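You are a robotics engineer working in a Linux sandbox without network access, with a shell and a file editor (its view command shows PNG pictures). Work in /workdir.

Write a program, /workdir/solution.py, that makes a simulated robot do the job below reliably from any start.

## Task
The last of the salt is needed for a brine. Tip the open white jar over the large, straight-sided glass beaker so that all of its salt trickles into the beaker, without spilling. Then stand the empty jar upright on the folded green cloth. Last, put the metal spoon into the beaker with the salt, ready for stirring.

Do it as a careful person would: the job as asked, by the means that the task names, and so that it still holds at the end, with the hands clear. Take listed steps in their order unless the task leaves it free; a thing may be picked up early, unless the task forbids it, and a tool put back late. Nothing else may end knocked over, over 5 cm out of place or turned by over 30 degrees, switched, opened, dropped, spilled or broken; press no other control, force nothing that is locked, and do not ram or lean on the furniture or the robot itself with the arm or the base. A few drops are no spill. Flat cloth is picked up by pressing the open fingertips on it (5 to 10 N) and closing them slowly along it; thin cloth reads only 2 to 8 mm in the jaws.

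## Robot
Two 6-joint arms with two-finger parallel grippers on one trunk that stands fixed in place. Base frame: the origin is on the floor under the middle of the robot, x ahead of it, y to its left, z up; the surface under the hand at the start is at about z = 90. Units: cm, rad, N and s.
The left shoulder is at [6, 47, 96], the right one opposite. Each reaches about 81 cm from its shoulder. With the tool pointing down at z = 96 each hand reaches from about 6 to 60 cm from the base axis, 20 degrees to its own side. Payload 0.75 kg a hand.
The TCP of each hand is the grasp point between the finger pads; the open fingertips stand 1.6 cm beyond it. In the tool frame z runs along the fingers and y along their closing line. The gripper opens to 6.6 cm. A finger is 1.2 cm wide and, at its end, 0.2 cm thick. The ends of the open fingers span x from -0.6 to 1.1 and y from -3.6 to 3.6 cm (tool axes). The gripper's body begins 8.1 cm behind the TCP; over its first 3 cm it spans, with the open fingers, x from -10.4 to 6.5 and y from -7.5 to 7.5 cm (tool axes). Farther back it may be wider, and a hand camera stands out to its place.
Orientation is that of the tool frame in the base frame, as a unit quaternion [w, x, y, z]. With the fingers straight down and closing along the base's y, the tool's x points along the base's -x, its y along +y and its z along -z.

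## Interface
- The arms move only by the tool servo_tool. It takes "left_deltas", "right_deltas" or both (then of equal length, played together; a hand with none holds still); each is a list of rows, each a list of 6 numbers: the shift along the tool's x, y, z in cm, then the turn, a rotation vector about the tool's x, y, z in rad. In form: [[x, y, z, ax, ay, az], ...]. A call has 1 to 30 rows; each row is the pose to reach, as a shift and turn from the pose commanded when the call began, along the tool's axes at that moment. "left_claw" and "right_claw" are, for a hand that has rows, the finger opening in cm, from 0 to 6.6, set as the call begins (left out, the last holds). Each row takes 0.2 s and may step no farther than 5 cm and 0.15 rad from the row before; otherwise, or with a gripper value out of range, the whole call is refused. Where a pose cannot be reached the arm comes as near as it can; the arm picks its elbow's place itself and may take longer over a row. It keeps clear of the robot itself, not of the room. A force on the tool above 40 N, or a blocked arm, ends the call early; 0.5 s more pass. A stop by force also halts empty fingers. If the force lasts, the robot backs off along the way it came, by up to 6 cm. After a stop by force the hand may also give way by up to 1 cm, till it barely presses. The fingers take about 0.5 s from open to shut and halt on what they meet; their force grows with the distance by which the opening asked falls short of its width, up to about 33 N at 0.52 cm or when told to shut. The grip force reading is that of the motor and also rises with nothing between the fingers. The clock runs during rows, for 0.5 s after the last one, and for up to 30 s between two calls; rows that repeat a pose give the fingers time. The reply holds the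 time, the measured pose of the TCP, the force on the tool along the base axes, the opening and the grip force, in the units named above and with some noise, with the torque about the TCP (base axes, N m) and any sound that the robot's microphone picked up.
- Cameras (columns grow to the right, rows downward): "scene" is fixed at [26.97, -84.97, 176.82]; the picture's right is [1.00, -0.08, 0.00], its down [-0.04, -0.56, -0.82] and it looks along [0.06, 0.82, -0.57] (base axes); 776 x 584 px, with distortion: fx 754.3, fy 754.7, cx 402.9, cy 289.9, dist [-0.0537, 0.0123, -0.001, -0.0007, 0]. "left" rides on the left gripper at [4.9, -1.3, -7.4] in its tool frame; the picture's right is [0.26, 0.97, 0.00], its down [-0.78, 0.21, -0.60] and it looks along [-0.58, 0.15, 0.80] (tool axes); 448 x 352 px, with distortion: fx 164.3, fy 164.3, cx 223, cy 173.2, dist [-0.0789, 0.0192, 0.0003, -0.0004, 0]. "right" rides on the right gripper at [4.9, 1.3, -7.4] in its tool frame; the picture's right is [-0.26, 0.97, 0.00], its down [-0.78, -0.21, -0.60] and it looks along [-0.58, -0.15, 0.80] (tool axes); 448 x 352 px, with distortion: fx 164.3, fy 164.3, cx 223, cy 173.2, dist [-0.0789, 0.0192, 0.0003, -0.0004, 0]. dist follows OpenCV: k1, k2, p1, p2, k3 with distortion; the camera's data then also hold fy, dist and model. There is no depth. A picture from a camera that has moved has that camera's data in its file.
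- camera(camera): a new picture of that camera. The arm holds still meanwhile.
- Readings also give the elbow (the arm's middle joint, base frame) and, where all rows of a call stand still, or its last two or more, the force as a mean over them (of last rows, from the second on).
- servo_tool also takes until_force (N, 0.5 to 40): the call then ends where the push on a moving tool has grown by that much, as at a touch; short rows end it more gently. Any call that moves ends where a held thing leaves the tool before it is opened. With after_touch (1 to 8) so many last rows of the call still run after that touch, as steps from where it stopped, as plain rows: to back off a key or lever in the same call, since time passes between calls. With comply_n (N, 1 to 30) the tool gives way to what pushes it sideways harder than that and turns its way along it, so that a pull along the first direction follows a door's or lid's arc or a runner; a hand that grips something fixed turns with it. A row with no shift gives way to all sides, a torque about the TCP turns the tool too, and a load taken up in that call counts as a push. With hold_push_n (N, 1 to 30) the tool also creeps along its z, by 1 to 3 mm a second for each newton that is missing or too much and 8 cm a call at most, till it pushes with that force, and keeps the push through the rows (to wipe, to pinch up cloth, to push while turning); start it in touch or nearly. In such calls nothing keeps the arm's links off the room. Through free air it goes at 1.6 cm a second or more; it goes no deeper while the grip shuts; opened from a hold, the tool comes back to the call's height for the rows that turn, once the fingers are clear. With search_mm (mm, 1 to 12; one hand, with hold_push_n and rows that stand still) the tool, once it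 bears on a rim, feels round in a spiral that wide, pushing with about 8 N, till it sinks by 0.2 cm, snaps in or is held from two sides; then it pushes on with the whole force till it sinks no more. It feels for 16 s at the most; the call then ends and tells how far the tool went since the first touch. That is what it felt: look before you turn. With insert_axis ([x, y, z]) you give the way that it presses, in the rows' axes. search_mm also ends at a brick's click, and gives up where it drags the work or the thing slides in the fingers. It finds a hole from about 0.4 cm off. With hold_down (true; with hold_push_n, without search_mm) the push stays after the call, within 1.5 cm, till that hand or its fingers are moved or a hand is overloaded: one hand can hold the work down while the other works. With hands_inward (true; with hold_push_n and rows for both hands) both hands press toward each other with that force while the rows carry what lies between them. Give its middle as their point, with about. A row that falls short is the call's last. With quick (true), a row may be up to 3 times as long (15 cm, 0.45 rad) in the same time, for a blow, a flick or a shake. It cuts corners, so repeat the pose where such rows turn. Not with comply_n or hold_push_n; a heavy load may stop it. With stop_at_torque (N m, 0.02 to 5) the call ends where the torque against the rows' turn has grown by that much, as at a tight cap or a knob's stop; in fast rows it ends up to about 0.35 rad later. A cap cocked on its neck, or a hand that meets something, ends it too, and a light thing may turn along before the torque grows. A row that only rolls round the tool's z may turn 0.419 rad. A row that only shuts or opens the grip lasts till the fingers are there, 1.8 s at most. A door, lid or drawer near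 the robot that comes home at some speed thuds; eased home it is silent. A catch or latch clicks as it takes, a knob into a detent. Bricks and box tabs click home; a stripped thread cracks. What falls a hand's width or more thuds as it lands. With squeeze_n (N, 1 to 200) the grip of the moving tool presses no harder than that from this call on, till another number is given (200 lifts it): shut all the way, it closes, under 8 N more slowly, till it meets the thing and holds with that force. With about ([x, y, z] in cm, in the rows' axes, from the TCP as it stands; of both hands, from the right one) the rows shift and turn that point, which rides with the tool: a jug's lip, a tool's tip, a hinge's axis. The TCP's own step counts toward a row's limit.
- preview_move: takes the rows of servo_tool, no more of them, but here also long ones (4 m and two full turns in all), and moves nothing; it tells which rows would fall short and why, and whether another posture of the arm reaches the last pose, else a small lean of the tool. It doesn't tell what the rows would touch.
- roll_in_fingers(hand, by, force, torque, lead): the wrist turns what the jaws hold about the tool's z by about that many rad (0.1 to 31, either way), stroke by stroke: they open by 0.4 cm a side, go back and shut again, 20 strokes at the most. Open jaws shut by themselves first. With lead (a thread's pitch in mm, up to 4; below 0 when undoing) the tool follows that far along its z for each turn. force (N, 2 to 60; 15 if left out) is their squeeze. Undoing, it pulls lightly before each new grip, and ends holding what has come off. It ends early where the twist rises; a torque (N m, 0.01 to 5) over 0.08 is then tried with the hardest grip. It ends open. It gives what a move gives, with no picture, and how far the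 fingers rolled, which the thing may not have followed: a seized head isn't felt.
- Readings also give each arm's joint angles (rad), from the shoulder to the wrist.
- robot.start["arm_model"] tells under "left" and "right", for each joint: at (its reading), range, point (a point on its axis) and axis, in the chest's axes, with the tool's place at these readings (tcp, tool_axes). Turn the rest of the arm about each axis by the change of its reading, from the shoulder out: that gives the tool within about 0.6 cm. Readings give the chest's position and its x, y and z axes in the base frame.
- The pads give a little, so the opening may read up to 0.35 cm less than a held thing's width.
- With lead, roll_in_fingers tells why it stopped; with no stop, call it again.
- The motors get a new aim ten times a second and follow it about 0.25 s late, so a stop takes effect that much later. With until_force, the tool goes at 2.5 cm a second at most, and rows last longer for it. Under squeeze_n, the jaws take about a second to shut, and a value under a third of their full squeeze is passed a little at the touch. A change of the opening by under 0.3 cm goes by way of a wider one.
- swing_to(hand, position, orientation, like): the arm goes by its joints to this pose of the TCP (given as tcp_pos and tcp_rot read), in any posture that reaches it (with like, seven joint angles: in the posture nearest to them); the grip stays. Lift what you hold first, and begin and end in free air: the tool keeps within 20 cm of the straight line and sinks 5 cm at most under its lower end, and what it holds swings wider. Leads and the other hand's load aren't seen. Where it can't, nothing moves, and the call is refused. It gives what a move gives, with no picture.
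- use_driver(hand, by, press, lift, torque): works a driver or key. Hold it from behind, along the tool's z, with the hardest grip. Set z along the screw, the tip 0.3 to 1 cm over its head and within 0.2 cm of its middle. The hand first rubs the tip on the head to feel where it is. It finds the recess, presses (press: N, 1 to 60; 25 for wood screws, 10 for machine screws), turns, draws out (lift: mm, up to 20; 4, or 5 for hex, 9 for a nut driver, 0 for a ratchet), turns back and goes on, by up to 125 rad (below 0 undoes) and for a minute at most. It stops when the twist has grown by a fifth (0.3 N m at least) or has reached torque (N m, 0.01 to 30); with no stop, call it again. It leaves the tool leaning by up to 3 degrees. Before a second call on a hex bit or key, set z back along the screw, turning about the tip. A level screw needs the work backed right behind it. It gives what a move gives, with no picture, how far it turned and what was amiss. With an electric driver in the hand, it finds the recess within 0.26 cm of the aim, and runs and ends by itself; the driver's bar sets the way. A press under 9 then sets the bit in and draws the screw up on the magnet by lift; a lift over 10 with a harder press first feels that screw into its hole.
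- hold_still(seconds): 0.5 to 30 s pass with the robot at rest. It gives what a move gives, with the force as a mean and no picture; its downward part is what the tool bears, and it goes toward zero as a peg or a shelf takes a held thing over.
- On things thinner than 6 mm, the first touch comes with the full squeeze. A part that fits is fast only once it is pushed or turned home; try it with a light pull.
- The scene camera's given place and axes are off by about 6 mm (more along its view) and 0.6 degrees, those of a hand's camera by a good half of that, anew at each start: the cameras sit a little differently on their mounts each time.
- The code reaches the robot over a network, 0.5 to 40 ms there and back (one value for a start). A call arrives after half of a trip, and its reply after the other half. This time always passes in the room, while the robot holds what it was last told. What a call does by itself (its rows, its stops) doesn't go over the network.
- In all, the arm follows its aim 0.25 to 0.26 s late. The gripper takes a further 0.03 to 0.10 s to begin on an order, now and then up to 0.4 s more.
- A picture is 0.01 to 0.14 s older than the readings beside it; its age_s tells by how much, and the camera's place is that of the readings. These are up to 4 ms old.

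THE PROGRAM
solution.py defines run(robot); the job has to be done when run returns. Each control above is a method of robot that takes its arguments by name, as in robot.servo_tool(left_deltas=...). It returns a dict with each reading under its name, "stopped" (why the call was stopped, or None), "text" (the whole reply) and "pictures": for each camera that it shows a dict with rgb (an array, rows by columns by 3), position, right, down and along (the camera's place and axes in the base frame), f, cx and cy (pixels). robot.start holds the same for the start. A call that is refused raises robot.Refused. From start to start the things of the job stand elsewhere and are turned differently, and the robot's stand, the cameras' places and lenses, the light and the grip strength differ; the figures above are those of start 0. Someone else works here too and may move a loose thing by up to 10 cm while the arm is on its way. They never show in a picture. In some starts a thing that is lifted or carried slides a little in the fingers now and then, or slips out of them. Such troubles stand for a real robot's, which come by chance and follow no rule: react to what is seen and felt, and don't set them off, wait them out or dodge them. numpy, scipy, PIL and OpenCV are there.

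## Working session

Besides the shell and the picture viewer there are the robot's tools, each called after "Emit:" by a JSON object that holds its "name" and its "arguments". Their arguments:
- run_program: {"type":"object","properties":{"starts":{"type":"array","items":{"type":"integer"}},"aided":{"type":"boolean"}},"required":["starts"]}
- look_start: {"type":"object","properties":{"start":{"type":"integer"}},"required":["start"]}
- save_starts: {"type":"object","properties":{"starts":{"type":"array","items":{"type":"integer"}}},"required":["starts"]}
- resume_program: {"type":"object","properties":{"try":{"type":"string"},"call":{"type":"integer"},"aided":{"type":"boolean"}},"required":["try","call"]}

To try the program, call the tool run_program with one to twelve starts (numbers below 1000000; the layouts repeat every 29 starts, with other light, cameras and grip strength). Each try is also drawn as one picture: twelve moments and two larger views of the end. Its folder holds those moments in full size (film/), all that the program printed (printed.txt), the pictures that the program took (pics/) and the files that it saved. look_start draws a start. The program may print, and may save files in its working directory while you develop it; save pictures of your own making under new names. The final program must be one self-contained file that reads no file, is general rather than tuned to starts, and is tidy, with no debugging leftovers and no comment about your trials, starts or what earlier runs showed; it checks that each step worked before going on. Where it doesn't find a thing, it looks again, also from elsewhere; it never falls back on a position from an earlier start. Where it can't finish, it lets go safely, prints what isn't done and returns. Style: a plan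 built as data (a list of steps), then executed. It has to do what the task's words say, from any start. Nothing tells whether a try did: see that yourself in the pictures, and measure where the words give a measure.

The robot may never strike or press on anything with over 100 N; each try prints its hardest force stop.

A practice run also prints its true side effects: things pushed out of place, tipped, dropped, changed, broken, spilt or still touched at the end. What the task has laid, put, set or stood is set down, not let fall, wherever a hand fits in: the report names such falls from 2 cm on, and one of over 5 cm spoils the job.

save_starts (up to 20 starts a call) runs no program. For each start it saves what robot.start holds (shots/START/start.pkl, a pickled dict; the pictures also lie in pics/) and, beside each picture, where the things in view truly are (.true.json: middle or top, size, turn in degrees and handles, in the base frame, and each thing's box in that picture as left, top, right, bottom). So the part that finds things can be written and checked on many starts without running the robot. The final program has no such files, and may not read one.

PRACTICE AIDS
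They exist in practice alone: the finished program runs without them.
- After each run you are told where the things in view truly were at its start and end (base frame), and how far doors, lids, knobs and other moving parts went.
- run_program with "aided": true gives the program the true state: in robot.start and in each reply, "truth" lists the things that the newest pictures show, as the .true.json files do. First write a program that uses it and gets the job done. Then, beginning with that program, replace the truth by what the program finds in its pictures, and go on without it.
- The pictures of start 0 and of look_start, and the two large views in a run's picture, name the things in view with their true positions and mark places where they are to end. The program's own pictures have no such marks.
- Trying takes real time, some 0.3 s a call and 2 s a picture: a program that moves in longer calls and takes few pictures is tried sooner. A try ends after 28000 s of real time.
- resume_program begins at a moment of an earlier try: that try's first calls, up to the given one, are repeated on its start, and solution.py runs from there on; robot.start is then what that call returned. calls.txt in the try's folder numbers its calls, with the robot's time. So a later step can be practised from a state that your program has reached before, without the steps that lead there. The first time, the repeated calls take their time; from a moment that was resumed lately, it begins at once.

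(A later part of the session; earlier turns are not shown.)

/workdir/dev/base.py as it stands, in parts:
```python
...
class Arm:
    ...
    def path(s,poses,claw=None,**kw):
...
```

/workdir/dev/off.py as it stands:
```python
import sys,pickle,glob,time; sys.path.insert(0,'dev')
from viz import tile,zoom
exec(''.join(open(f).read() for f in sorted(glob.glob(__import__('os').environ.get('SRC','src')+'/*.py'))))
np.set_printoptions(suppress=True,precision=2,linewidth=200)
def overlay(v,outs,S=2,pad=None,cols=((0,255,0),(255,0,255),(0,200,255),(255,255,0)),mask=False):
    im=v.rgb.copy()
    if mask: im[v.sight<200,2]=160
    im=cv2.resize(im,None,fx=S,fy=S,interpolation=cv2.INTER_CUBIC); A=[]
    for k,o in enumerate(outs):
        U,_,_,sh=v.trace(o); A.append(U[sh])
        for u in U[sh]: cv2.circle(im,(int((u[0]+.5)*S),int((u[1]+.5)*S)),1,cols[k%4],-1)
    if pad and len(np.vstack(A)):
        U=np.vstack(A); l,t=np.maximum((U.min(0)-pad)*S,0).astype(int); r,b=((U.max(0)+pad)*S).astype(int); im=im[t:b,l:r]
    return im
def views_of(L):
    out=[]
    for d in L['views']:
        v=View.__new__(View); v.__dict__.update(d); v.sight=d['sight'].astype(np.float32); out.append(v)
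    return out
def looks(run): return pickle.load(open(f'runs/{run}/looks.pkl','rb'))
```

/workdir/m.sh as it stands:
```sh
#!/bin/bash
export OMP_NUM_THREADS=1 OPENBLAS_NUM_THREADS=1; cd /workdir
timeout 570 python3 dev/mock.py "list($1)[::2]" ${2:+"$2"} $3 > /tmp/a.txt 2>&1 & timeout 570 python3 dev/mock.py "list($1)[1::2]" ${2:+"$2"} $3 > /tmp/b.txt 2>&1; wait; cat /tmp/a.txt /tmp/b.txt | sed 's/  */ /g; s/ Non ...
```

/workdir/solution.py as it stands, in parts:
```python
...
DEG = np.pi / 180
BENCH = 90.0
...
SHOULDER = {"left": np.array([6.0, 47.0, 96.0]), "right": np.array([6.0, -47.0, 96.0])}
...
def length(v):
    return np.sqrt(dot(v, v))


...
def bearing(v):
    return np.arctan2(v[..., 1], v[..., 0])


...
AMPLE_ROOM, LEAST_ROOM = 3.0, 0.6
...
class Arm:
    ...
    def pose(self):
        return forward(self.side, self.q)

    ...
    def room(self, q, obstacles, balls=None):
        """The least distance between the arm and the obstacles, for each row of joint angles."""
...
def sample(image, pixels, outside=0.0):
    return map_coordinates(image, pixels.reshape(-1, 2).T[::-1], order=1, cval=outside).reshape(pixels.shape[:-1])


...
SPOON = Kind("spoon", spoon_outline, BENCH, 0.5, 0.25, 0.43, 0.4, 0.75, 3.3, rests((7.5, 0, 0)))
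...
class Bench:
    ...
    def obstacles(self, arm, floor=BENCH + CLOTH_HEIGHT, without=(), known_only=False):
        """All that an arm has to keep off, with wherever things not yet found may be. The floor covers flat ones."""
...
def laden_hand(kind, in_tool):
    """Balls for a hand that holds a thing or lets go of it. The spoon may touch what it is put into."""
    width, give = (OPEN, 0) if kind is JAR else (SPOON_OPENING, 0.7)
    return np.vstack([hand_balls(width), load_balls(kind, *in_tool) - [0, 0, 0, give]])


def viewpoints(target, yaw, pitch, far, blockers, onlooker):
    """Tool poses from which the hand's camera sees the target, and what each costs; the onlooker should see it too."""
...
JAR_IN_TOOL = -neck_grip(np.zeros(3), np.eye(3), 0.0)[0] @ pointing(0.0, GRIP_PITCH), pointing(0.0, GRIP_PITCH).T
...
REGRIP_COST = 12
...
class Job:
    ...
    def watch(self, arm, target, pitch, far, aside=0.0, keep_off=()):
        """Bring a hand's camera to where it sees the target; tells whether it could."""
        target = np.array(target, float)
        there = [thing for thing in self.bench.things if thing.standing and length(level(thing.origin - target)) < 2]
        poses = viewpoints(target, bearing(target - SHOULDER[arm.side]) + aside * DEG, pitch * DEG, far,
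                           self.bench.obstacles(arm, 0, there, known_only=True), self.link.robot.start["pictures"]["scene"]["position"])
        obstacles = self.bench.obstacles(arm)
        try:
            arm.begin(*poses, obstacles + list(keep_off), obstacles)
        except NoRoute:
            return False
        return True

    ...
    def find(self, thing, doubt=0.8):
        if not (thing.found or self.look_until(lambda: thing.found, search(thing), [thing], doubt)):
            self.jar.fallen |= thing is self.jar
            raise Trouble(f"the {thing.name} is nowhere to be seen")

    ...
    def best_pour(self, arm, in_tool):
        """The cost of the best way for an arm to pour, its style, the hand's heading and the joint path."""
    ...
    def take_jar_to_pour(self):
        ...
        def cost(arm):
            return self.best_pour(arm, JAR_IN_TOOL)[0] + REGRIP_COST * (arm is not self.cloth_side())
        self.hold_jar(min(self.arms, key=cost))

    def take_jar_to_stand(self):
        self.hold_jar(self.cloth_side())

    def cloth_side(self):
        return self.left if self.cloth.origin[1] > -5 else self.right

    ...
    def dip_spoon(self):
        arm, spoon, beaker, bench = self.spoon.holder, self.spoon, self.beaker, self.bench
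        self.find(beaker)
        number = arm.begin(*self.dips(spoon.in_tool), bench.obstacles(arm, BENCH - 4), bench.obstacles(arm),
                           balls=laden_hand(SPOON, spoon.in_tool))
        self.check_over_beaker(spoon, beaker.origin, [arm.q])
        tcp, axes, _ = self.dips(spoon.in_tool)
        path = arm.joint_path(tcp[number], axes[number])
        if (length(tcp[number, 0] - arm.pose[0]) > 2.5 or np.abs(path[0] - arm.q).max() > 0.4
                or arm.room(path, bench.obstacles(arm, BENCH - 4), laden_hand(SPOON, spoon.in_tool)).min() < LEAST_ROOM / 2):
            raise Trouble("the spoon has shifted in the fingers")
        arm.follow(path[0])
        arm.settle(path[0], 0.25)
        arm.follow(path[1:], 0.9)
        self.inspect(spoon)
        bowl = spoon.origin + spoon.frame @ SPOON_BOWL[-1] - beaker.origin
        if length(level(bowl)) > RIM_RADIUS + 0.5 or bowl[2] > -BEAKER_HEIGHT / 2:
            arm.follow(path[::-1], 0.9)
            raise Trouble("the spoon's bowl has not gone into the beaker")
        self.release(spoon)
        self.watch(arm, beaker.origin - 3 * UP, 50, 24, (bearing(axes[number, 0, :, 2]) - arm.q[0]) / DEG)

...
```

```bash
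cd /workdir && cat src/5_things.py src/6_plans.py; cat b.sh; cat dev/ed.py
```

```text
# ---------------------------------------------------------------- finding things

JAR_SKIN = [(3.1, 0), (3.2, 0.8), (3.35, 1.5), (3.55, 2.3), (4, 3.1), (4, 4.3), (4, 5.6), (4, 7), (3.9, 8.3)]


def rests(*families):
    """Ways to rest on the bench as (heading, lean, rise of the origin), from the step of headings, lean and rises."""
    return np.vstack([grid(np.arange(0, 360, step), [lean], rises) for step, lean, rises in families]) * [DEG, DEG, 1]


# vagueness: error of the outline; good: quality that proves a fit; faint: quality that bears out a known place;
# step: of the search; detail: pixels needed per cm.
Kind = namedtuple("Kind", "name shape height radius vagueness good faint step detail rests area",
                  defaults=[rests((360, 0, 0)), WORK_AREA])
BALANCE = Kind("balance", balance_outline, BENCH, 10, 0.4, 0.45, 0.45, 1.0, 1.5, area=((32, 68), (-58, -12)))
JAR = Kind("jar", jar_outline, BENCH + JAR_HEIGHT, JAR_RADIUS, 0.08, 0.55, 0.43, 0.6, 2.5)
BEAKER = Kind("beaker", beaker_outline, BENCH + BEAKER_HEIGHT, BEAKER_RADIUS, 0.15, 0.45, 0.42, 0.6, 2.5)
SPOON = Kind("spoon", spoon_outline, BENCH, 0.5, 0.25, 0.43, 0.4, 0.75, 3.3, rests((7.5, 0, 0)))
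FALLEN_JAR = JAR._replace(faint=0.5, step=0.9, rests=rests(
    (360, 0, [0, 2]), (45, 12, 0.6), (30, 25, 0.9), (20, 76, -2.3), (15, 90, [-4.3, -2.3]), (20, 104, -5.2)))
# Rounds of the search for how a held thing sits: slide, swing, price of a change, say of the other cameras.
SEATING = {"jar": [(1.5, 0.45, 0.02, 0.5), (0.4, 0.08, 0.02, 0), (0.12, 0.03, 0.02, 0)],
           "spoon": [(1.5, 0.45, 0.07, 1), (0.4, 0.08, 0.07, 1)]}


def drum(top, frame, circles, count=16):
    """Points on circles (radius, depth under the top) round the z axis of a frame."""
    around = heading(np.arange(count) * 2 * np.pi / count)
    return top + np.vstack([radius * around - depth * UP for radius, depth in circles]) @ frame.T


def weight(fits):
    """How much several views together speak for a thing being where they were fitted."""
    return sum(max(seen.quality - 0.27, -0.1) * seen.share for seen in fits)


def gleams(spoon):
    """Whether a fitted spoon's bowl has the strong light and shade of polished steel."""
    bowl = drum(SPOON_BOWL[3] * [1, 0, 1], np.diag([1.5, 1, 1]), grid([0.3, 0.6, 0.9, 1.2], [0]), 12)
    points, view = spoon.origin + bowl @ spoon.frame.T, spoon.view
    shown = view.sees(points)
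    return shown.mean() > 0.6 and np.std(sample(view.grey, view.project(points[shown]))) > 0.13


class Thing:
    """Something that is known by its outline: where it is, who holds it, how it was last seen."""

    def __init__(self, kind):
        self.kind, self.name, self.height = kind, kind.name, kind.height
        self.origin, self.frame, self.mark = None, np.eye(3), None
        self.holder = self.in_tool = self.as_taken = None
        self.seen, self.seen_from, self.fallen = [], [], False

    @property
    def standing(self):
        return self.mark is not None

    @property
    def found(self):
        """Whether the last look showed it. Glass and steel must have shown at this place from two sides."""
        if not self.seen or self.name in ("balance", "jar"):
            return bool(self.seen)
        return np.inner(self.seen_from, self.seen_from).min() < np.cos(25 * DEG)

    def forget(self):
        self.mark, self.height, self.frame, self.seen = None, self.kind.height, np.eye(3), []

    def fused(self, fits):
        """The place on which several fits agree best. Unless the thing has fallen, its height is known."""
        weights = [np.linalg.inv(3 * seen.covariance + 0.03 * np.eye(3)) for seen in fits]
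        weights.append(np.diag(1e4 * UP * (self.kind is not FALLEN_JAR)))
        places = [seen.origin for seen in fits] + [self.height * UP]
        return np.linalg.solve(sum(weights), sum(w @ place for w, place in zip(weights, places)))

    def fits(self, views, origin, frame, doubt):
        spin, sway, _ = np.where(self.kind.rests.any(0), 0.1, 0.007)
        spread = np.array([1, 1, 1, sway, sway, spin])
        fits = [fit_near(view, self.kind.shape, origin, frame, doubt, spread) for view in views
                if length(origin - view.position) < view.focal / self.kind.detail
                and view.trace(self.kind.shape(origin, frame, view.position))[3].mean() > 0.15]
        return [seen for seen in fits if seen.share > 0.3]

    def proven_by(self, fits, need=None):
        need, least = need or self.kind.good, 0.4 if self.name == "jar" else 0.5
        return any(seen.quality > need + max(0.8 - seen.share, 0) / 2 and seen.share > least for seen in fits)

    def newly_proven_by(self, fits):
        """A new place needs more: a slanting view of the beaker; a near view of the spoon, or two, and its gleam."""
        telling = fits
        if self.kind is BEAKER:
            telling = [seen for seen in fits if 0.2 < unit(seen.view.position - seen.origin)[2] < 0.88]
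        if self.kind is SPOON:
            twice = sum(self.proven_by([seen]) for seen in fits) > 1
            telling = [seen for seen in fits if twice or length(seen.origin - seen.view.position) < 38]
            telling *= any(map(gleams, fits))
        return self.proven_by(telling) and weight(fits) > 0.28

    def likely_places(self, views, area, doubt, others):
        """The few poses in an area at which the views together show most of the outline."""
        yaw, lean, rise = self.kind.rests.T
        step, frames, lifts = self.kind.step, turn(2, yaw) @ turn(1, lean), np.outer(rise, UP)
        xs, ys = (np.arange(low, high, step) for low, high in area)
        origins = at_height(grid(xs, ys), self.height)
        free = leeway(at_height(origins, BENCH), others) > self.kind.radius - 0.7
        total = np.zeros((len(frames), len(origins)))
        for view in views:
            score = np.zeros_like(total)
            in_sight = maximum_filter(view.sees(origins).reshape(len(xs), -1), int(8 / step)).ravel()
            tried = np.flatnonzero(in_sight & free & (length(origins - view.position) < view.focal / self.kind.detail))
            parts = (len(tried) + 1999) // 2000
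            for k, some in itertools.product(range(len(frames)), (tried[part::parts] for part in range(parts))):
                points, tangents, kinds, shown = self.kind.shape(origins[some] + lifts[k], frames[k], view.position)
                sparse = Outline(points[..., ::2, :], tangents[..., ::2, :], kinds[::2], shown[..., ::2])
                support, share = likeness(view, sparse, step / 3)
                score[k, some] = support - 0.15 * share
            wide = 1 + 2 * int(0.6 * doubt / step)
            total += 0.2 * score + maximum_filter(score.reshape(-1, len(xs), len(ys)), (1, wide, wide)).reshape(total.shape)
        places = []
        while len(places) < 4 and total.max() > 0.05:
            k, i = np.unravel_index(total.argmax(), total.shape)
            places.append((origins[i] + lifts[k], frames[k]))
            total[np.ix_(np.tensordot(frames, frames[k]) > 2.8, length(origins - origins[i]) < 2.5)] = 0
        return places

    def rivals(self, views, area, doubt, others):
        """Fits at the likeliest free places of an area."""
        found = [self.fits(views, *place, doubt) for place in self.likely_places(views, area, doubt, others)]
        return [fits for fits in found
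                if fits and leeway(at_height(self.fused(fits), BENCH), others) > self.kind.radius - 1.2]

    def locate(self, views, doubt, wanted, others):
        """Fits of the thing: at its old place, unless something nearby looks more like it, or where it is now."""
        fits = self.fits(views, self.origin, self.frame, doubt) if self.standing else []
        plain = any(seen.quality > self.kind.good + 0.17 and seen.share > 0.7 for seen in fits)
        areas, need = [], self.kind.good
        if self.origin is not None and not plain and (wanted or any(seen.share > 0.5 for seen in fits)):
            areas.append(self.origin[:2, None] + [-13, 13])
            need = self.kind.faint
        for area in areas + [self.kind.area] * (wanted and not self.standing):
            better = [rival for rival in self.rivals(views, area, doubt, others) if weight(rival) > weight(fits) + 0.06]
            proven = list(filter(self.newly_proven_by, better))
            if proven:
                fits, need = max(proven, key=weight), self.kind.good
                break
            if fits and any(length(self.fused(rival) - self.origin) > 1.5 for rival in better):
                fits = []
        return [seen for seen in fits if seen.quality > need - 0.03] if self.proven_by(fits, need) else []


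class Patch:
    """Something flat that is known by its colour."""

    def __init__(self, name, channel, radius, height):
        self.name, self.channel, self.radius, self.height = name, channel, radius, height
        self.origin, self.seen = None, False

    @property
    def found(self):
        return self.seen

    def forget(self):
        self.seen = False

    def locate(self, views):
        """Most of it has to show to give it a new place; a part is enough to bear out the old one."""
        xs, ys = (np.arange(low - 8, high + 8, 0.5) for low, high in WORK_AREA)
        points = at_height(grid(xs, ys), BENCH + 0.4 * self.height)
        say = np.array([view.sees(points) * np.maximum(unit(view.position - points)[:, 2] - 0.25, 0) ** 2
                        for view in views])
        tinted = np.array([sample(view.tint(self.channel), view.project(points)) > 0.2 for view in views])
        votes = (say * (2.0 * tinted - 1)).sum(0) / (say.sum(0) + 1e-6)
        disc = cv2.getStructuringElement(cv2.MORPH_ELLIPSE, (int(4 * self.radius) + 1,) * 2)
        cover, shown = (cv2.filter2D(layer.reshape(len(xs), -1), -1, disc / disc.sum(), borderType=cv2.BORDER_CONSTANT)
                        .ravel() for layer in (votes, np.maximum(votes, 0)))
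        stays = self.origin is not None and shown[length(points - self.origin).argmin()] > max(shown.max() - 0.1, 0.3)
        self.seen = stays or cover.max() > 0.4
        if cover.max() > (0.6 if stays else 0.4):
            self.origin = at_height(points[cover > cover.max() - 0.05].mean(0), BENCH + self.height)


def leeway(points, obstacles):
    return np.min([np.full(points.shape[:-1], 99.0)] + [distance(points) for distance in obstacles], 0)


def speckle(view, middle, radius):
    """How grainy a level disc looks, as salt does, in units of the picture's own noise; None if it is hidden."""
    points = drum(middle, np.eye(3), grid(np.linspace(0.3, 1, 6) * radius, [0]), 24)
    shown = view.sees(points)
    if shown.mean() < 0.6 or length(middle - view.position) > view.focal / 3.8:
        return None
    detail = np.abs(view.grey - blurred(view.grey, 1.5))
    return np.median(sample(detail, view.project(points[shown]))) / (np.median(detail) + 0.004)


def leaning_handle(views, rim):
    """How plainly the views together show a spoon's handle that rises from the salt and leans on the rim (up to 1)."""
    side, across_floor, foot, flip = grid(np.arange(0, 360, 4) * DEG, np.arange(-60, 61, 10) * DEG,
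                                          [1.6, 2.4, 3.1], [0, np.pi]).T
    tips = rim + (0.6 - BEAKER_HEIGHT) * UP - foot[:, None] * heading(side + across_floor)
    down = unit(tips - rim - (BEAKER_RADIUS - 0.2) * heading(side))
    frames = turn(2, bearing(down)) @ turn(1, -np.arcsin(down[:, 2])) @ turn(0, flip) @ turn(1, 0.06)
    bars = tips[:, None] + (handle_line(np.linspace(-6.7, 2, 14)) - SPOON_BOWL[-1]) @ transposed(frames)
    support, share = 0, 0.7
    for view in views:
        pixels = view.project(bars)
        per_cm = view.focal / length(view.position - rim) * across(pixels[:, -1:] - pixels[:, :1])
        off_salt = length(np.cross(unit(bars - view.position), at_height(rim, BENCH + 1.6) - view.position))
        shown = view.sees(bars) & (off_salt > BEAKER_RADIUS)
        left, middle, right = (np.array([sample(view.grey, pixels + (off + error) * per_cm) for error in (-0.2, 0, 0.2)])
                               for off in (-0.65, 0, 0.65))
        ridge = np.abs(middle - (left + right) / 2) - np.abs(left - right) / 2
        support, share = support + (np.clip(ridge / 0.1, 0, 1) * shown).mean(-1).max(0), share + shown.mean(-1)
    return np.max(support / share)


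def handle_line(along):
    return np.c_[along, 0 * along, np.interp(along, *SPOON_HANDLE.T[::2])]


class Bench:
    """What the robot knows of the bench. Every look brings all of it up to date."""

    def __init__(self, link, arms):
        self.link, self.arms, self.searched_out = link, arms, False
        self.things = self.balance, self.jar, self.beaker, self.spoon = list(map(Thing, (BALANCE, JAR, BEAKER, SPOON)))
        self.patches = self.cloth, self.lid = Patch("cloth", 1, 9, CLOTH_HEIGHT), Patch("lid", 0, 3, LID_HEIGHT)
        views = {camera: View(camera, picture) for camera, picture in link.reply["pictures"].items()}
        self.calibration = Calibration(arms, views)
        self.views = [self.take_in(view) for view in views.values()]

    def snap(self, camera):
        return self.take_in(View(camera, self.link.picture(camera)))

    def take_in(self, view):
        self.calibration.register(view)
        for side, arm in self.arms.items():
            if side == view.camera:
                tcp, axes = arm.pose
                for part, sign in itertools.product((BLADE_TIP + BLADE_ROOT, KNUCKLE), (1, -1)):
                    view.hide_behind(tcp + finger(part, arm.width, sign) @ axes.T, 0)
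            else:
                view.hide_behind_balls(*body_balls(side, arm.q, hand_balls(arm.width)))
        if not any(thing.holder and thing.holder.side == view.camera for thing in self.things):
            self.calibration.add_lines(view)
        return view

    def look(self, cameras=("scene", "left", "right"), wanted=(), doubt=0.8, earlier=()):
        """Take pictures and place the things in them; doubt is how far off the calibration may still be."""
        views = self.views = list(earlier) + [self.snap(camera) for camera in cameras]
        self.calibration.adjust(views, rough=doubt > 1)
        for thing in self.things:
            thing.seen = []
            if thing.holder:
                self.place_held(thing)
            elif thing.fallen:
                self.place_fallen_jar(doubt, thing in wanted)
            elif thing in wanted or thing.standing and (thing is not self.balance or doubt > 1):
                self.place_standing(thing, doubt, thing in wanted)
            self.hide_behind(thing)
            if thing is self.jar:
                self.place_patches()
        self.calibration.adjust(views, rough=doubt > 1)
        for thing in self.things:
            if thing.standing:
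                thing.origin = at_height(self.calibration.values[thing.mark:], thing.height)

    def place_standing(self, thing, doubt, wanted):
        others = self.footprints(self.things[:self.things.index(thing)] + [self.cloth] * (thing is self.spoon))
        thing.seen = thing.locate(self.views, doubt, wanted, others)
        if thing.seen:
            origin = thing.fused(thing.seen)
            if thing.origin is None or length(origin - thing.origin) > 1.5 * doubt:
                thing.mark, thing.seen_from = None, []
            if not thing.standing:
                thing.origin, thing.mark = origin, self.calibration.new_mark(origin)
            if thing is self.spoon:
                thing.frame = turn(2, bearing(sum(seen.frame[:, 0] * weight([seen]) for seen in thing.seen)))
            for seen in thing.seen:
                self.calibration.add_sighting(thing.mark, thing.height, thing.kind.vagueness, seen)
                thing.seen_from.append(unit(seen.view.position - origin))

    def place_fallen_jar(self, doubt, wanted):
        """A jar that has got away may stand, lean on something or lie on its side."""
        jar, fallen = self.jar, Thing(FALLEN_JAR)
        fallen.origin, fallen.frame, fallen.mark = jar.origin, jar.frame, jar.mark
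        jar.seen = fallen.locate(self.views, doubt, wanted, self.footprints([self.balance]))
        if jar.seen:
            axis = min(jar.seen, key=lambda seen: np.trace(seen.covariance)).frame[:, 2]
            jar.origin, jar.frame = fallen.fused(jar.seen), rotation(unit(np.cross(UP, axis)) * np.arccos(axis[2]))
            jar.mark, jar.height = self.calibration.new_mark(jar.origin), jar.origin[2]

    def place_patches(self):
        for patch in self.patches:
            patch.locate(self.views)
        for view in self.views:
            view.hide_colours()

    def place_held(self, thing):
        """See how a held thing sits now: it may have slid, swung about the fingertips or rolled between them."""
        arm = thing.holder
        if any(view.camera == arm.side for view in self.views):
            rolled = arm.width < FLAT_HANDLE and abs(thing.in_tool[1][1, 1]) > 0.7
            guesses = rolled_flat(*thing.in_tool) if rolled else [thing.in_tool]
            thing.in_tool = max((self.seat(thing, guess) for guess in guesses), key=lambda seat: seat[0])[1]
        tcp, axes = arm.pose
        thing.origin, thing.frame = tcp + axes @ thing.in_tool[0], axes @ thing.in_tool[1]
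        arm.load = load_balls(thing.kind, *thing.in_tool)

    def seat(self, thing, guess):
        """How well the views bear out a held thing's best pose near a guess, and that pose in the tool."""
        (tcp, axes), (origin, frame) = thing.holder.pose, guess
        slides = np.eye(3)[::2] if thing is self.jar else 2 * frame.T[:1]
        for shift, swing, price, others_say in SEATING[thing.name]:
            moves = grid(*[np.linspace(-shift, shift, 9)] * len(slides), np.linspace(-swing, swing, 15))
            swings = turn(1, moves[:, -1])
            origins, frames = FINGERTIP + moves[:, :-1] @ slides + swings @ (origin - FINGERTIP), swings @ frame
            score, proven = -price * np.hypot(length(moves), 4 * moves[:, -1]), np.zeros(len(moves), bool)
            for view in self.views:
                own = view.camera == thing.holder.side
                if own or others_say:
                    outline = thing.kind.shape(tcp + origins @ axes.T, axes @ frames, view.position)
                    edges = outline._replace(shown=outline.shown & (outline.kinds != BLANK))
                    support, share = likeness(view, edges, shift / 10 if own else 0.3)
                    score += (support - 0.15 * share) * (1 if own else others_say)
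                    proven |= support > (thing.kind.good - 0.1) * np.maximum(share, 0.35)
            best = score.argmax()
            origin, frame = origins[best], frames[best]
        return score[best], (origin, frame) if proven[best] else guess

    def hide_behind(self, thing):
        for view in self.views:
            if thing is self.balance and thing.standing:
                for low, high in BALANCE_BOXES[:-1]:
                    view.hide_behind(thing.origin + grid(*zip(low, high)))
            if thing is self.jar and (thing.standing or thing.holder):
                view.hide_behind(drum(thing.origin, thing.frame, JAR_SKIN[::4], 10))

    def footprints(self, things):
        """What those of the things that are on the bench take up of it. The bench ends in front of the balance."""
        found = []
        for thing in things:
            if thing in self.patches:
                found += [tube(thing.origin, -99, 1.25 * thing.radius)] if thing.origin is not None else []
            elif thing.standing and thing is self.balance:
                low, high = thing.origin + BALANCE_BOXES.min((0, 1)), thing.origin + BALANCE_BOXES.max((0, 1))
                found += [box(level(low), high), box((0, -99, 0), (low[0] - 1, 99, 200))]
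            elif thing.standing and thing is self.spoon:
                found.append(rod(*(thing.origin + end * thing.frame[:, 0] for end in (-6, 6)), 1.5))
            elif thing.standing:
                found.append(tube(thing.origin, -99, thing.kind.radius))
        return found

    def obstacles(self, arm, floor=BENCH + CLOTH_HEIGHT, without=(), known_only=False):
        """All that an arm has to keep off, with wherever things not yet found may be. The floor covers flat ones."""
        found = [ground(floor), box((-60, 60, 102), (150, 90, 250)), box((62, -90, 138), (150, 90, 250))]
        known_only |= self.searched_out
        for other in self.arms.values():
            if other is not arm and other not in without:
                found += other.as_obstacles()
        if self.balance.standing:
            found += [box(*(self.balance.origin + corners)) for corners in BALANCE_BOXES]
        elif not known_only:
            found.append(box((30, -90, 0), (150, -10, 130)))
        for thing, inner, outer in ((self.jar, -9, JAR_RADIUS), (self.beaker, BEAKER_RADIUS - 0.2, RIM_RADIUS + 0.3)):
            if thing.standing and thing not in without:
                core = thing.origin - np.outer([2, 6], thing.frame[:, 2])
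                found.append(rod(*core, outer + 0.6) if thing.fallen else tube(thing.origin, inner, outer))
            elif not (thing.standing or thing.holder or known_only):
                found.append(box((24, -90, 0), (150, 90, thing.height)))
        return found


def rolled_flat(origin, frame):
    """The two poses in the tool of a spoon whose handle has rolled from its edges onto its flat."""
    ends = origin + handle_line((FINGERTIP - origin) @ frame[:, 0] + np.array([-0.5, 0.5])) @ frame.T
    rolls = rotation(np.outer([np.pi / 2, -np.pi / 2], unit(ends[1] - ends[0])))
    return [(ends[0] + roll @ (origin - ends[0]), roll @ frame) for roll in rolls]


def load_balls(kind, origin, frame):
    """Balls that stand for a held jar or spoon."""
    if kind is JAR:
        return as_balls(drum(origin, frame, JAR_SKIN))
    edge = np.vstack([SPOON_HANDLE, SPOON_BOWL])
    return as_balls(origin + np.vstack([edge, edge * [1, -1, 1], [(4.8, 0, 0)]]) @ frame.T)


# ---------------------------------------------------------------- tool poses for each part of the job

CAMERA, SIGHT = np.array([4.9, 0, -7.4]), unit([-0.25, 0, 1])
GRIP_PITCH, GRIP_DEPTH, GRIP_DROP = 9 * DEG, 0.7, 0.7
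APPROACH = [(7.5, 2.5), (3.0, 0.0), (0.0, 0.0)]
TILTS = np.arange(20, 171, 10) * DEG
LIP_SETBACK = 1.5
SPOON_OPENING = 2.8


def apply(axes, vectors):
    return np.einsum("...ij,...j->...i", axes, vectors)


def tool_for(origin, frame, in_tool):
    """The tool pose that gives a held thing this pose."""
    axes = frame @ transposed(in_tool[1])
    return origin - apply(axes, in_tool[0]), axes


def laden_hand(kind, in_tool):
    """Balls for a hand that holds a thing or lets go of it. The spoon may touch what it is put into."""
    width, give = (OPEN, 0) if kind is JAR else (SPOON_OPENING, 0.7)
    return np.vstack([hand_balls(width), load_balls(kind, *in_tool) - [0, 0, 0, give]])


def viewpoints(target, yaw, pitch, far, blockers, onlooker):
    """Tool poses from which the hand's camera sees the target, and what each costs; the onlooker should see it too."""
    choice = grid(np.arange(-90, 91, 15) * DEG, np.arange(-20, 41, 10) * DEG, [-5, 0, 6, 13])
    axes = pointing(yaw + choice[:, 0], pitch + choice[:, 1])
    eyes = target - (far + choice[:, 2:]) * (axes @ SIGHT)
    line = np.linspace(target, eyes, 9, axis=1)[:, 2:]
    gap = np.min([(distance(line) / length(line - target)).min(1) for distance in blockers], 0)
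    cost = length(choice * [8, 12, 0.35]) + 60 * np.clip(0.15 - gap, 0, 0.3)
    tcp = eyes - axes @ CAMERA
    aside = np.min([rod(target, onlooker, 0)(tcp - back * axes[..., 2]) for back in (0, 10, 20)], 0)
    return tcp[:, None], axes[:, None], cost + 0.5 * np.clip(13 - aside, 0, 6)


def overlooks(top):
    """Tool poses from which the hand's camera looks down into the jar, and what each costs."""
    yaw, slant, roll, far = (grid(range(0, 360, 15), [0, 8, 16], [0, 180], [13, 16, 19]) * [DEG, DEG, DEG, 1]).T
    axes = pointing(yaw, np.pi / 2 - slant + 0.3 * np.cos(roll), roll)
    eyes = top + far[:, None] * unit(UP - slant[:, None] * heading(yaw))
    return (eyes - axes @ CAMERA)[:, None], axes[:, None], 15 * slant + roll


def neck_grip(top, frame, yaw, back=0.0, rise=0.0):
    """The tool pose with the fingertips on either side of the jar's neck, or so far back and above."""
    axes = frame @ pointing(yaw, GRIP_PITCH)
    return top + apply(frame, (rise - GRIP_DROP) * UP + (GRIP_DEPTH - back) * heading(yaw)) - axes @ FINGERTIP, axes


JAR_IN_TOOL = -neck_grip(np.zeros(3), np.eye(3), 0.0)[0] @ pointing(0.0, GRIP_PITCH), pointing(0.0, GRIP_PITCH).T


def facing_frame(axis):
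    """The frame of a held jar, in the tool's axes, whose x points the way of the fingers."""
    side = unit(np.cross(axis, UP))
    return np.stack([np.cross(side, axis), side, axis], 1)


def standing(spot, in_tool, yaw, back=0.0, rise=0.0):
    """The tool pose that has the held jar upright on a spot, or so far back and above."""
    return tool_for(spot + (JAR_HEIGHT + rise) * UP - back * heading(yaw), turn(2, yaw),
                    (in_tool[0], facing_frame(in_tool[1][:, 2])))


def from_all_sides(arm, place, pose, stages):
    """Headings for a hand at a place, and the runs of poses and costs that go with them."""
    aside = np.arange(-180, 180, 7.5) * DEG
    yaws = bearing(place - SHOULDER[arm.side]) + aside
    tcp, axes = (np.stack(part, 1) for part in zip(*(pose(yaws, *stage) for stage in stages)))
    return yaws, (tcp, axes, 2 * np.abs(aside))


def neck_grips(arm, top, frame):
    return from_all_sides(arm, top, partial(neck_grip, top, frame), APPROACH + [(0, 3)])


def pouring(in_tool, way, lead, short):
    """Tool poses for TILTS, about a beaker whose rim's middle is the origin, as low as there is room.

    The jar rolls to the given side; lead turns its lowest lip ahead of the lower finger, and short
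    keeps the stream that much to the arm's side of the middle.
    """
    frames = (turn(1, np.arcsin(np.sin(TILTS) * np.sin(lead)))
              @ turn(0, way * np.arctan2(np.sin(TILTS) * np.cos(lead), np.cos(TILTS))))
    axis = frames[..., 2]
    top = -LIP_SETBACK * unit(level(axis)) - [short, 0, 0] - MOUTH_RADIUS * unit(axis * axis[:, 2:] - UP)
    tcp, axes = tool_for(top, frames, (in_tool[0], facing_frame(in_tool[1][:, 2])))
    heights, balls = np.arange(1.5, 14, 0.25), laden_hand(JAR, in_tool)
    middles = tcp[:, None] + balls[:, :3] @ transposed(axes) + heights[:, None, None, None] * UP
    beaker, floor = tube(np.zeros(3), BEAKER_RADIUS - 0.8, RIM_RADIUS + 0.8), ground(LID_HEIGHT - BEAKER_HEIGHT)
    tight = (np.minimum(beaker(middles), floor(middles)) - balls[:, 3]).min(-1) < 1.5
    return tcp + np.where(tight, heights[:, None], heights[0]).max(0)[:, None] * UP, axes


def turned_about(origin, yaw, tcp, axes):
    spin = turn(2, yaw)[..., None, :, :]
    return origin + apply(spin, tcp), spin @ axes


def handle_grips(choices):
    """The spoon's poses in the tool for grips on its handle, and what each costs.

    The pads get round the handle's arch, but hardly under its flat end. Rolled, the camera sees the bowl.
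    """
    along, lean, skew, roll = (choices * [1, DEG, DEG, DEG]).T
    frames = transposed(turn(0, skew) @ pointing(0.0, np.pi / 2 - lean, roll))
    tips = np.stack([along, 0 * along, 0.5 * np.abs(np.sin(lean)) + 1.7 * np.abs(np.sin(skew))], 1)
    cost = np.interp(along, [-5.5, -3, -1, 1.2], [30, 2, 0, 2]) + 12 * (lean - 0.3) ** 2 + 100 * skew ** 2 + 2 * (roll == 0)
    return (FINGERTIP - apply(frames, tips), frames), cost


# Grips on the lying spoon: the place along it, and the hand's lean, skew and roll in degrees.
# The first kind can put the spoon into the beaker; the others get it out of an awkward place.
DIP_GRIPS = grid([-3.0, -2.4, -1.6], [0, 15, 30], [0], [0, 180])
OTHER_GRIPS = grid([-5.5, -4, -2.4, -1.2, 0, 1.2], range(-48, 49, 12), range(-24, 25, 8), [0, 180])
GRIP_CHOICES = np.vstack([DIP_GRIPS, OTHER_GRIPS])
SPOON_GRIPS, GRIP_COSTS = handle_grips(GRIP_CHOICES)


def spoon_grip(number):
    return SPOON_GRIPS[0][number], SPOON_GRIPS[1][number]


def lying(origins, frames, in_tool):
    """Runs of two tool poses for a spoon that lies so and is held so: over it, and on it."""
    tcp, axes = tool_for(origins, frames, in_tool)
    return np.stack([tcp + 5 * UP, tcp], -2).reshape(-1, 2, 3), np.stack([axes, axes], -3).reshape(-1, 2, 3, 3)


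def spoon_dips(rim):
    """Runs of spoon poses from over the beaker down into it, bowl first, and what each costs."""
    leans = np.arange(-24, 25, 12) * DEG
    yaw, lean, skew, gap = grid(np.arange(0, 360, 15) * DEG, leans, leans, [1, 1.8, 2.6]).T
    frames = turn(2, yaw) @ turn(0, skew) @ turn(1, np.pi / 2 + lean)
    deepest = rim + (0.5 + gap - BEAKER_HEIGHT)[:, None] * UP + 4.6 * level(frames[..., 0])
    tips = np.linspace(rim + 2.5 * UP, deepest, 5, axis=1)
    cost = 1.5 * gap ** 2 + 40 * np.maximum(np.hypot(lean, skew) - 0.3, 0)
    return tips - (frames @ SPOON_BOWL[-1])[:, None], np.repeat(frames[:, None], 5, 1), cost
#!/bin/bash
cd /workdir; if [ "$1" = final ]; then cat src/*.py > solution.py; else cat src/*.py dev/rec.py > solution.py; fi; python3 -c "import solution"; rm -rf __pycache__
def sub(f,a,b,n=1):
    f=f if '/' in f else __import__('glob').glob(f'src/{f}_*.py')[0]
    s=open(f).read(); assert s.count(a)>=1,(f,a); assert n==0 or s.count(a)==1,('many',a); open(f,'w').write(s.replace(a,b))
def between(f,a,z,b):
    f=f if '/' in f else __import__('glob').glob(f'src/{f}_*.py')[0]
    s=open(f).read(); assert s.count(a)==1,(f,a); i=s.index(a); j=s.index(z,i) if z else len(s); open(f,'w').write(s[:i]+b+s[j:])
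```

```bash
cd /workdir && python3 - <<'E'
import sys; sys.path.insert(0,'dev'); from ed import *
sub('7','''            return self.best_pour(arm, JAR_IN_TOOL)[0] + REGRIP_COST * (arm is not self.cloth_side())
        self.hold_jar''','''            return self.best_pour(arm, JAR_IN_TOOL)[0] + REGRIP_COST * (arm is not self.cloth_side())

        if not self.jar.holder:
            self.find(self.jar)
        self.hold_jar''')
sub('7','''        poses = viewpoints(target, bearing(target - SHOULDER[arm.side]) + aside * DEG, pitch * DEG, far,
                           self.bench.obstacles(arm, 0, there, known_only=True), self.link.robot.start["pictures"]["scene"]["position"])
''','''        onlooker, _ = self.bench.calibration.mounts["scene"]
        poses = viewpoints(target, bearing(target - SHOULDER[arm.side]) + aside * DEG, pitch * DEG, far,
                           self.bench.obstacles(arm, 0, there, known_only=True), onlooker)
''')
sub('7','''        if (length(tcp[number, 0] - arm.pose[0]) > 2.5 or np.abs(path[0] - arm.q).max() > 0.4
                or arm.room(path, bench.obstacles(arm, BENCH - 4), laden_hand(SPOON, spoon.in_tool)).min() < LEAST_ROOM / 2):
''','''        room = arm.room(path, bench.obstacles(arm, BENCH - 4), laden_hand(SPOON, spoon.in_tool)).min()
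        if length(tcp[number, 0] - arm.pose[0]) > 2.5 or np.abs(path[0] - arm.q).max() > 0.4 or room < LEAST_ROOM / 2:
''')
sub('5','''            total += 0.2 * score + maximum_filter(score.reshape(-1, len(xs), len(ys)), (1, wide, wide)).reshape(total.shape)
''','''            nearby = maximum_filter(score.reshape(-1, len(xs), len(ys)), (1, wide, wide))
            total += 0.2 * score + nearby.reshape(total.shape)
''')
sub('5','''        left, middle, right = (np.array([sample(view.grey, pixels + (off + error) * per_cm) for error in (-0.2, 0, 0.2)])
                               for off in (-0.65, 0, 0.65))
''','''        left, middle, right = np.array([[sample(view.grey, pixels + (off + error) * per_cm) for error in (-0.2, 0, 0.2)]
                                        for off in (-0.65, 0, 0.65)])
''')
sub('6','''    cost = np.interp(along, [-5.5, -3, -1, 1.2], [30, 2, 0, 2]) + 12 * (lean - 0.3) ** 2 + 100 * skew ** 2 + 2 * (roll == 0)
''','''    cost = (np.interp(along, [-5.5, -3, -1, 1.2], [30, 2, 0, 2])
            + 12 * (lean - 0.3) ** 2 + 100 * skew ** 2 + 2 * (roll == 0))
''')
E
awk 'length>120{print FILENAME": "FNR": "length}' src/*.py
./b.sh final; python3 -m pyflakes solution.py 2>&1 | head; python3 - <<'E'
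import ast,re
s=open('/workdir/solution.py').read()
t=ast.parse(s)
names=set()
for n in ast.walk(t):
    if isinstance(n,(ast.FunctionDef,ast.ClassDef)): names.add(n.name)
for n in t.body:
    if isinstance(n,ast.Assign):
        for x in ast.walk(n.targets[0]):
            if isinstance(x,ast.Name): names.add(x.id)
    if isinstance(n,(ast.Import,ast.ImportFrom)):
        for a in n.names: names.add(a.asname or a.name)
for n in ast.walk(t):
    if isinstance(n,ast.Attribute) and isinstance(n.ctx,ast.Store): names.add(n.attr)
for n in sorted(names):
    if len(re.findall(r'\b'+re.escape(n)+r'\b',s))<2: print('unused',n)
# unused locals / args
for f in ast.walk(t):
    if isinstance(f,ast.FunctionDef):
        st={x.id for x in ast.walk(f) if isinstance(x,ast.Name) and isinstance(x.ctx,ast.Store)}|{a.arg for a in f.args.args}
        ld={x.id for x in ast.walk(f) if isinstance(x,ast.Name) and isinstance(x.ctx,ast.Load)}
        u=st-ld-{'_','self'}
        if u: print(f.name,u)
E
cat dev/rec.py
```

```text
python3.13: No module named pyflakes
# ---- recorder (development only)
import pickle,time,traceback
np.set_printoptions(suppress=True,precision=2,linewidth=220)
_N={'jar':'salt jar','beaker':'large beaker','spoon':'sample spoon','balance':'analytical balance'}; _T={}; _F=[None]; _K=[0]
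def pr(*a): print(*a,file=_F[0],flush=True)
def _wrap(cls,name,before=None,after=None):
    f=getattr(cls,name)
    def g(self,*a,**k):
        if before: before(self,*a,**k)
        t=time.process_time(); r=f(self,*a,**k)
        if after: after(self,r,time.process_time()-t,*a,**k)
        return r
    g.__name__=name; setattr(cls,name,g)
def _look(b,r,t,*a,**k):
    o=f' look #{_K[0]} {"".join(v.camera[0] for v in b.views)} {t:.1f}s'
    for th in b.things[1:]:
        if th.origin is None: continue
        T=_T.get(_N[th.name]); mid=th.origin+th.frame[:,2]*{'jar':-4.15,'beaker':-5.5,'spoon':.7}[th.name]
        o+=f' | {th.name[0].upper()}{th.mark or ""} {(mid-T["centre"] if T else mid).round(1)} '+' '.join(f'{s.view.camera[0]}{s.quality:.2f}' for s in th.seen)
        if th.holder: o+=f' held {th.in_tool[0] if th.name=="jar" else (FINGERTIP-th.in_tool[0])@th.in_tool[1]} {th.in_tool[1][:,2 if th.name=="jar" else 0]} w{th.holder.width}'
    T=_T.get('folded cleaning cloth'); pr(o,'| C',b.cloth.found and (b.cloth.origin-(T['centre'] if T else 0))[:2].round(1),'L',b.lid.found and b.lid.origin[:2].round())
_wrap(Bench,'look',None,_look)
_wrap(Arm,'follow',None,lambda a,r,t,p,*x,**k:pr('  ',a.side[0],a.link.reply['time_s'],a.pose[0].round(1),'err',a.pose[0]-forward(a.side,np.reshape(p,(-1,6))[-1])[0],'q',a.q))
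_wrap(Arm,'set_jaws',None,lambda a,r,t,w:pr('   jaws',w,a.width,a.link.reply[a.side+'_finger_force']))
_wrap(Trouble,'__init__',lambda s,*a:pr('!!',*a))
for _n,_f in list(vars(Job).items()):
    if callable(_f) and _n not in('__init__','jar_before_hand','inspect','look_until','other','dips','carry_out','best_dip','best_pour','fixtures','neck_grips','set_downs','cloth_side','nearest_free_arm','free_places','grip_costs'): _wrap(Job,_n,lambda s,*a,_n=_n,**k:pr('>',_n,*[getattr(x,'name',getattr(x,'side','')) for x in a]))
PLAN=[Step(p.goal,[getattr(Job,a.__name__) for a in p.actions],getattr(Job,p.check.__name__),p.tries) for p in PLAN]
def _log(name,fmt):
    f=globals()[name]
    def g(*a): r=f(*a); pr('  ',name,fmt(a),None if r is None else round(float(r),2)); return r
    globals()[name]=g
_log('speckle',lambda a:a[0].camera); _log('leaning_handle',lambda a:'h')
_wrap(Job,'best_pour',None,lambda j,r,t,a,i:pr('   style',a.side,round(r[0],1),r[1]))
_wrap(Thing,'newly_proven_by',None,lambda th,r,t,f:f and pr('     rival',th.name,f[0].origin.round(1),r,round(weight(f),2),' '.join(f'{x.view.camera[0]}{x.quality:.2f}/{x.share:.1f}' for x in f)))
class _Rec:
    def __init__(s,robot): s.r=robot; s.start=robot.start; s.Refused=robot.Refused; s.log=[('start',{},robot.start)]; s.note(robot.start)
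    def note(s,r): _T.update({t['name']:t for t in r.get('truth') or []})
    def __getattr__(s,n):
        def f(**k):
            _K[0]=len(s.log)
            try: r=getattr(s.r,n)(**k)
            except s.Refused as e: s.log.append((n,k,str(e))); raise
            s.log.append((n,k,r)); s.note(r); return r
        return f
_run=run
def run(robot):
    _F[0]=open('out.txt','w'); R=_Rec(robot)
    try: _run(R)
    finally: pr('cpu',time.process_time()); pickle.dump(R.log,open('log.pkl','wb'))
```

```bash
cd /workdir && ./b.sh && time ./m.sh 'range(29)' '[None,1]' 2>&1 | tail -20; ./b.sh; tail -3 solution.py
```

```text
 File "/workdir/dev/mock.py", line 87, in trial
 with contextlib.redirect_stdout(out): run(R)
 ~~~^^^
 File "<string>", line 2020, in run
 File "<string>", line 1960, in carry_out
 File "<string>", line 1560, in survey
 File "<string>", line 1514, in watch
AttributeError: 'Bench' object has no attribute 'calibration'
Traceback (most recent call last):
 File "/workdir/dev/mock.py", line 93, in <module>
 R,txt,line=trial(s,seed,sys.argv[3] if len(sys.argv)>3 else)
 ~~~~~^^^^^^^^^^^^^^^^^^^^^^^^^^^^^^^^^^^^^^^^^^^^^^^^^
 File "/workdir/dev/mock.py", line 87, in trial
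 with contextlib.redirect_stdout(out): run(R)
 ~~~^^^
 File "<string>", line 2020, in run
 File "<string>", line 1960, in carry_out
 File "<string>", line 1560, in survey
 File "<string>", line 1514, in watch
AttributeError: 'Bench' object has no attribute 'calibration'
    _F[0]=open('out.txt','w'); R=_Rec(robot)
    try: _run(R)
    finally: pr('cpu',time.process_time()); pickle.dump(R.log,open('log.pkl','wb'))
real	0m0.321s
user	0m0.559s
sys	0m0.069s
```

```bash
cd /workdir && cat dev/mock.py | cut -c1-260; cat m.sh
```

```text
# kinematic stand-in for the simulator: tests planning logic only
import sys,json,io; exec(open('dev/off.py').read())
def truth(s):
    T={}
    for c in ('scene','left','right'): T.update({x['name']:x for x in json.load(open(f'shots/{s}/pics/000_{c}.true.json'))['things']})
    g=lambda n,z:at_height(T[n]['centre'],z)
    return dict(jar=g('salt jar',JAR.height),beaker=g('large beaker',BEAKER.height),cloth=g('folded cleaning cloth',92.),spoon=g('sample spoon',90.),balance=g('analytical balance',90.),yaw=T['sample spoon']['yaw']*DEG)
def free(W):
    sp=W['spoon']+np.linspace(-7,7,8)[:,None]*heading(W['yaw']); bal=box(W['balance']+[-18.3,-10.2,-50],W['balance']+[18.3,10.2,50])
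    d=lambda a,b:length(level(a-b)).min()
    return (d(W['jar'],W['beaker'])>9.5 and d(W['jar'],sp)>5.5 and d(W['beaker'],sp)>5.5 and bal(sp).min()>2 and bal(W['jar'])>5 and bal(W['beaker'])>5.3
        and min(d(W['cloth'],W[k]) for k in('jar','beaker'))>14 and d(W['cloth'],sp)>11 and sp[:,0].min()>23.5 and min(W['jar'][0],W['beaker'][0])>27 and W['cloth'][0]>30 and W['cloth'][1]<52)
class Robot:
    class Refused(Exception): pass
    def __init__(s,start,W):
        s.start=dict(pickle.load(open(f'shots/{start}/start.pkl','rb'))); s.W=W; s.r=dict(s.start); s.t=0; s.calls=0
        s.aim={k:np.delete(s.r[k+'_joint angles'],2)*JOINT_SIGN[k] for k in SHOULDER}; s.held={}
    def done(s,k,qs):
        qs=np.reshape(qs,(-1,6)); s.aim[k]=qs[-1]; s.r=dict(s.r); s.calls+=1; a=s.job.left if k=='left' else s.job.right
        q=np.delete(s.r[k+'_joint angles'],2)*JOINT_SIGN[k]
        for x,sg,fr in zip(qs,*a.softness(qs)): q=np.clip(q,x+sg-a.trim-fr,x+sg-a.trim+fr)
        o,f=forward(k,q); n=s.held.get(k); P=hand_balls(s.r[k+'_width'])[:,:3]
        if n: P=np.vstack([P,load_balls(JAR if n[0]=='jar' else SPOON,*n[1:])[:,:3]])
        pen=90+2*(length(level(o-s.W['cloth']))<8)-(o+P@f.T)[:,2].min()
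        if pen>0: q=inverse(k,o+pen*UP,f,np.sign(q[4]))
        s.r[k+'_joint angles']=np.insert(q*JOINT_SIGN[k],2,0); s.r.update(stopped=None,text='',time_s=round(s.t,1)); return s.r
    def swing_to(s,hand,position,orientation,like): s.t+=1.5; return s.done(hand,np.delete(like,2)*JOINT_SIGN[hand])
    def hold_still(s,seconds): s.t+=seconds; return s.r
    def servo_tool(s,**a):
        k='left' if 'left_deltas' in a else 'right'; rows=np.array(a[k+'_deltas']); o,f=forward(k,s.aim[k]); W=s.W
        q=inverse(k,o+rows[:,:3]@f.T,f@rotation(rows[:,3:]),np.sign(s.aim[k][4])); assert np.isfinite(q).all(); s.t+=.2*len(rows)+.5
        r=s.done(k,q)
        if k+'_claw' in a:
            w=a[k+'_claw']; o,f=forward(k,np.delete(r[k+'_joint angles'],2)*JOINT_SIGN[k])
            if w==0:
                if length(o-W['jar'])<2.5: w=6.1; s.held[k]=('jar',(W['jar']-o)@f,f.T)
                elif length(o-W['spoon'])<7: w=.7; s.held[k]=('spoon',(W['spoon']-o)@f,f.T@turn(2,W['yaw']))
            elif k in s.held:
                n,p,fr=s.held.pop(k); p=o+f@p
                if n=='jar': W[n]=at_height(p,JAR.height+2*(length(level(p-W['cloth']))<8))
                elif p[2]>94: W['in']=True; W[n]=p
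                else: W[n]=at_height(p,90); W['yaw']=bearing((f@fr)[:,0])
            r[k+'_width']=w
        return r
def _init(b,link,arms):
    b.link,b.arms,b.searched_out=link,arms,False; b.things=b.balance,b.jar,b.beaker,b.spoon=list(map(Thing,(BALANCE,JAR,BEAKER,SPOON))); b.patches=b.cloth,b.lid=Patch('cloth',1,9,2),Patch('lid',0,3,1.5); b.views=[]
def _look(b,cameras=(),wanted=(),doubt=.8,earlier=()):
    W=b.link.robot.W; b.cloth.origin,b.cloth.seen=W['cloth'],True
    class V: sight=np.zeros(3); camera='left'
    class U: camera='right'
    b.views=[V]
    for th in b.things:
        if th.holder:
            tcp,axes=th.holder.pose; th.origin,th.frame=tcp+axes@th.in_tool[0],axes@th.in_tool[1]
        elif (th in wanted or th.standing) and not(th is b.spoon and W.get('in')):
            th.origin,th.mark,th.seen_from=W[th.name],1,np.eye(3)
            if th is b.spoon: th.frame=turn(2,W['yaw'])
        else: continue
        th.seen=[] if th.holder else [Fit(x,th.origin,th.frame,np.eye(3),1,1) for x in(V,U)]
Bench.__init__=_init; Bench.look=_look; Bench.snap=lambda *a:None
Job.salt_is_in_beaker=lambda j:j.tipped
View_=0; speckle=lambda *a:0.5; leaning_handle=lambda *a:1
LOG=[]
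def note(cls,name,fmt):
    f=getattr(cls,name)
    def g(s,*a,**k):
        t=time.process_time(); r=f(s,*a,**k); LOG.append(fmt(s,r,a)); return r
    setattr(cls,name,g)
def _g(j,r,a):
    it=a[1].in_tool
    return f'{a[0].side[0]}{a[1].name[0].upper()}'+(f' {((FINGERTIP-it[0])@it[1])[0]:.1f}/{np.arcsin(it[1][2,0])/DEG:.0f}/{np.arcsin(it[1][2,1])/DEG:.0f} dip{j.best_dip(a[0],it).cost:.0f}' if a[1].name=='spoon' else '')
note(Job,'grip',_g)
note(Job,'pour',lambda j,r,a:(lambda b:f'P{b[0]:.0f}:{b[1][1]/DEG:.0f}/{b[1][2]}')(j.best_pour(j.jar.holder,j.jar.in_tool)))
_ji=Job.__init__
def _jinit(j,robot): _ji(j,robot); robot.job=j
Job.__init__=_jinit
PLAN=[Step(p.goal,[getattr(Job,a.__name__) for a in p.actions],getattr(Job,p.check.__name__),min(p.tries,3)) for p in PLAN]
def trial(s,seed=None,which=None):
    W=truth(s); what=''
    if seed is not None:
        rng=np.random.default_rng(seed*100+s); k=which or rng.choice(['jar','beaker','spoon','cloth'])
        for _ in range(300):
            V=dict(W); V[k]=W[k]+rng.uniform(4,10)*heading(rng.uniform(0,7))
            if k=='spoon': V['yaw']=W['yaw']+rng.uniform(-.5,.5)
            if free(V): W=V; what=f'{k}->{V[k][:2].round(0)}'; break
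    R=Robot(s,W); LOG.clear(); out=io.StringIO(); t=time.process_time()
    with contextlib.redirect_stdout(out): run(R)
    txt=out.getvalue().strip().split('\n')
    return R,txt,f"{s} {seed} {what} t{R.t:.0f} cpu{time.process_time()-t:.0f} {' '.join(LOG[:7])} {sorted(set(x.split(': ',1)[-1][:60] for x in txt[:-1]))} {txt[-1][:8]}"
if __name__=='__main__':
    for s in eval(sys.argv[1]):
        for seed in eval(sys.argv[2]) if len(sys.argv)>2 else [None]:
            R,txt,line=trial(s,seed,sys.argv[3] if len(sys.argv)>3 else None)
            if __import__('os').environ.get('ALL') or len(txt)>1 or not txt[-1].startswith('Done'): print(line,flush=True)
#!/bin/bash
export OMP_NUM_THREADS=1 OPENBLAS_NUM_THREADS=1; cd /workdir
timeout 570 python3 dev/mock.py "list($1)[::2]" ${2:+"$2"} $3 > /tmp/a.txt 2>&1 & timeout 570 python3 dev/mock.py "list($1)[1::2]" ${2:+"$2"} $3 > /tmp/b.txt 2>&1; wait; cat /tmp/a.txt /tmp/b.txt | sed 's/  */ /g; s/ None//'
```

```bash
cd /workdir && python3 - <<'E'
import sys; sys.path.insert(0,'dev'); from ed import *
sub('7','''        onlooker, _ = self.bench.calibration.mounts["scene"]
''','''        onlooker = self.link.robot.start["pictures"]["scene"]["position"]
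''')
E
./b.sh && time ./m.sh 'range(29)' '[None,1]' 2>&1 | tail -20; ./b.sh; rm -rf /tmp/src_029; cp -r src /tmp/src_029
```

```text
real	2m41.518s
user	5m6.891s
sys	0m2.110s
```

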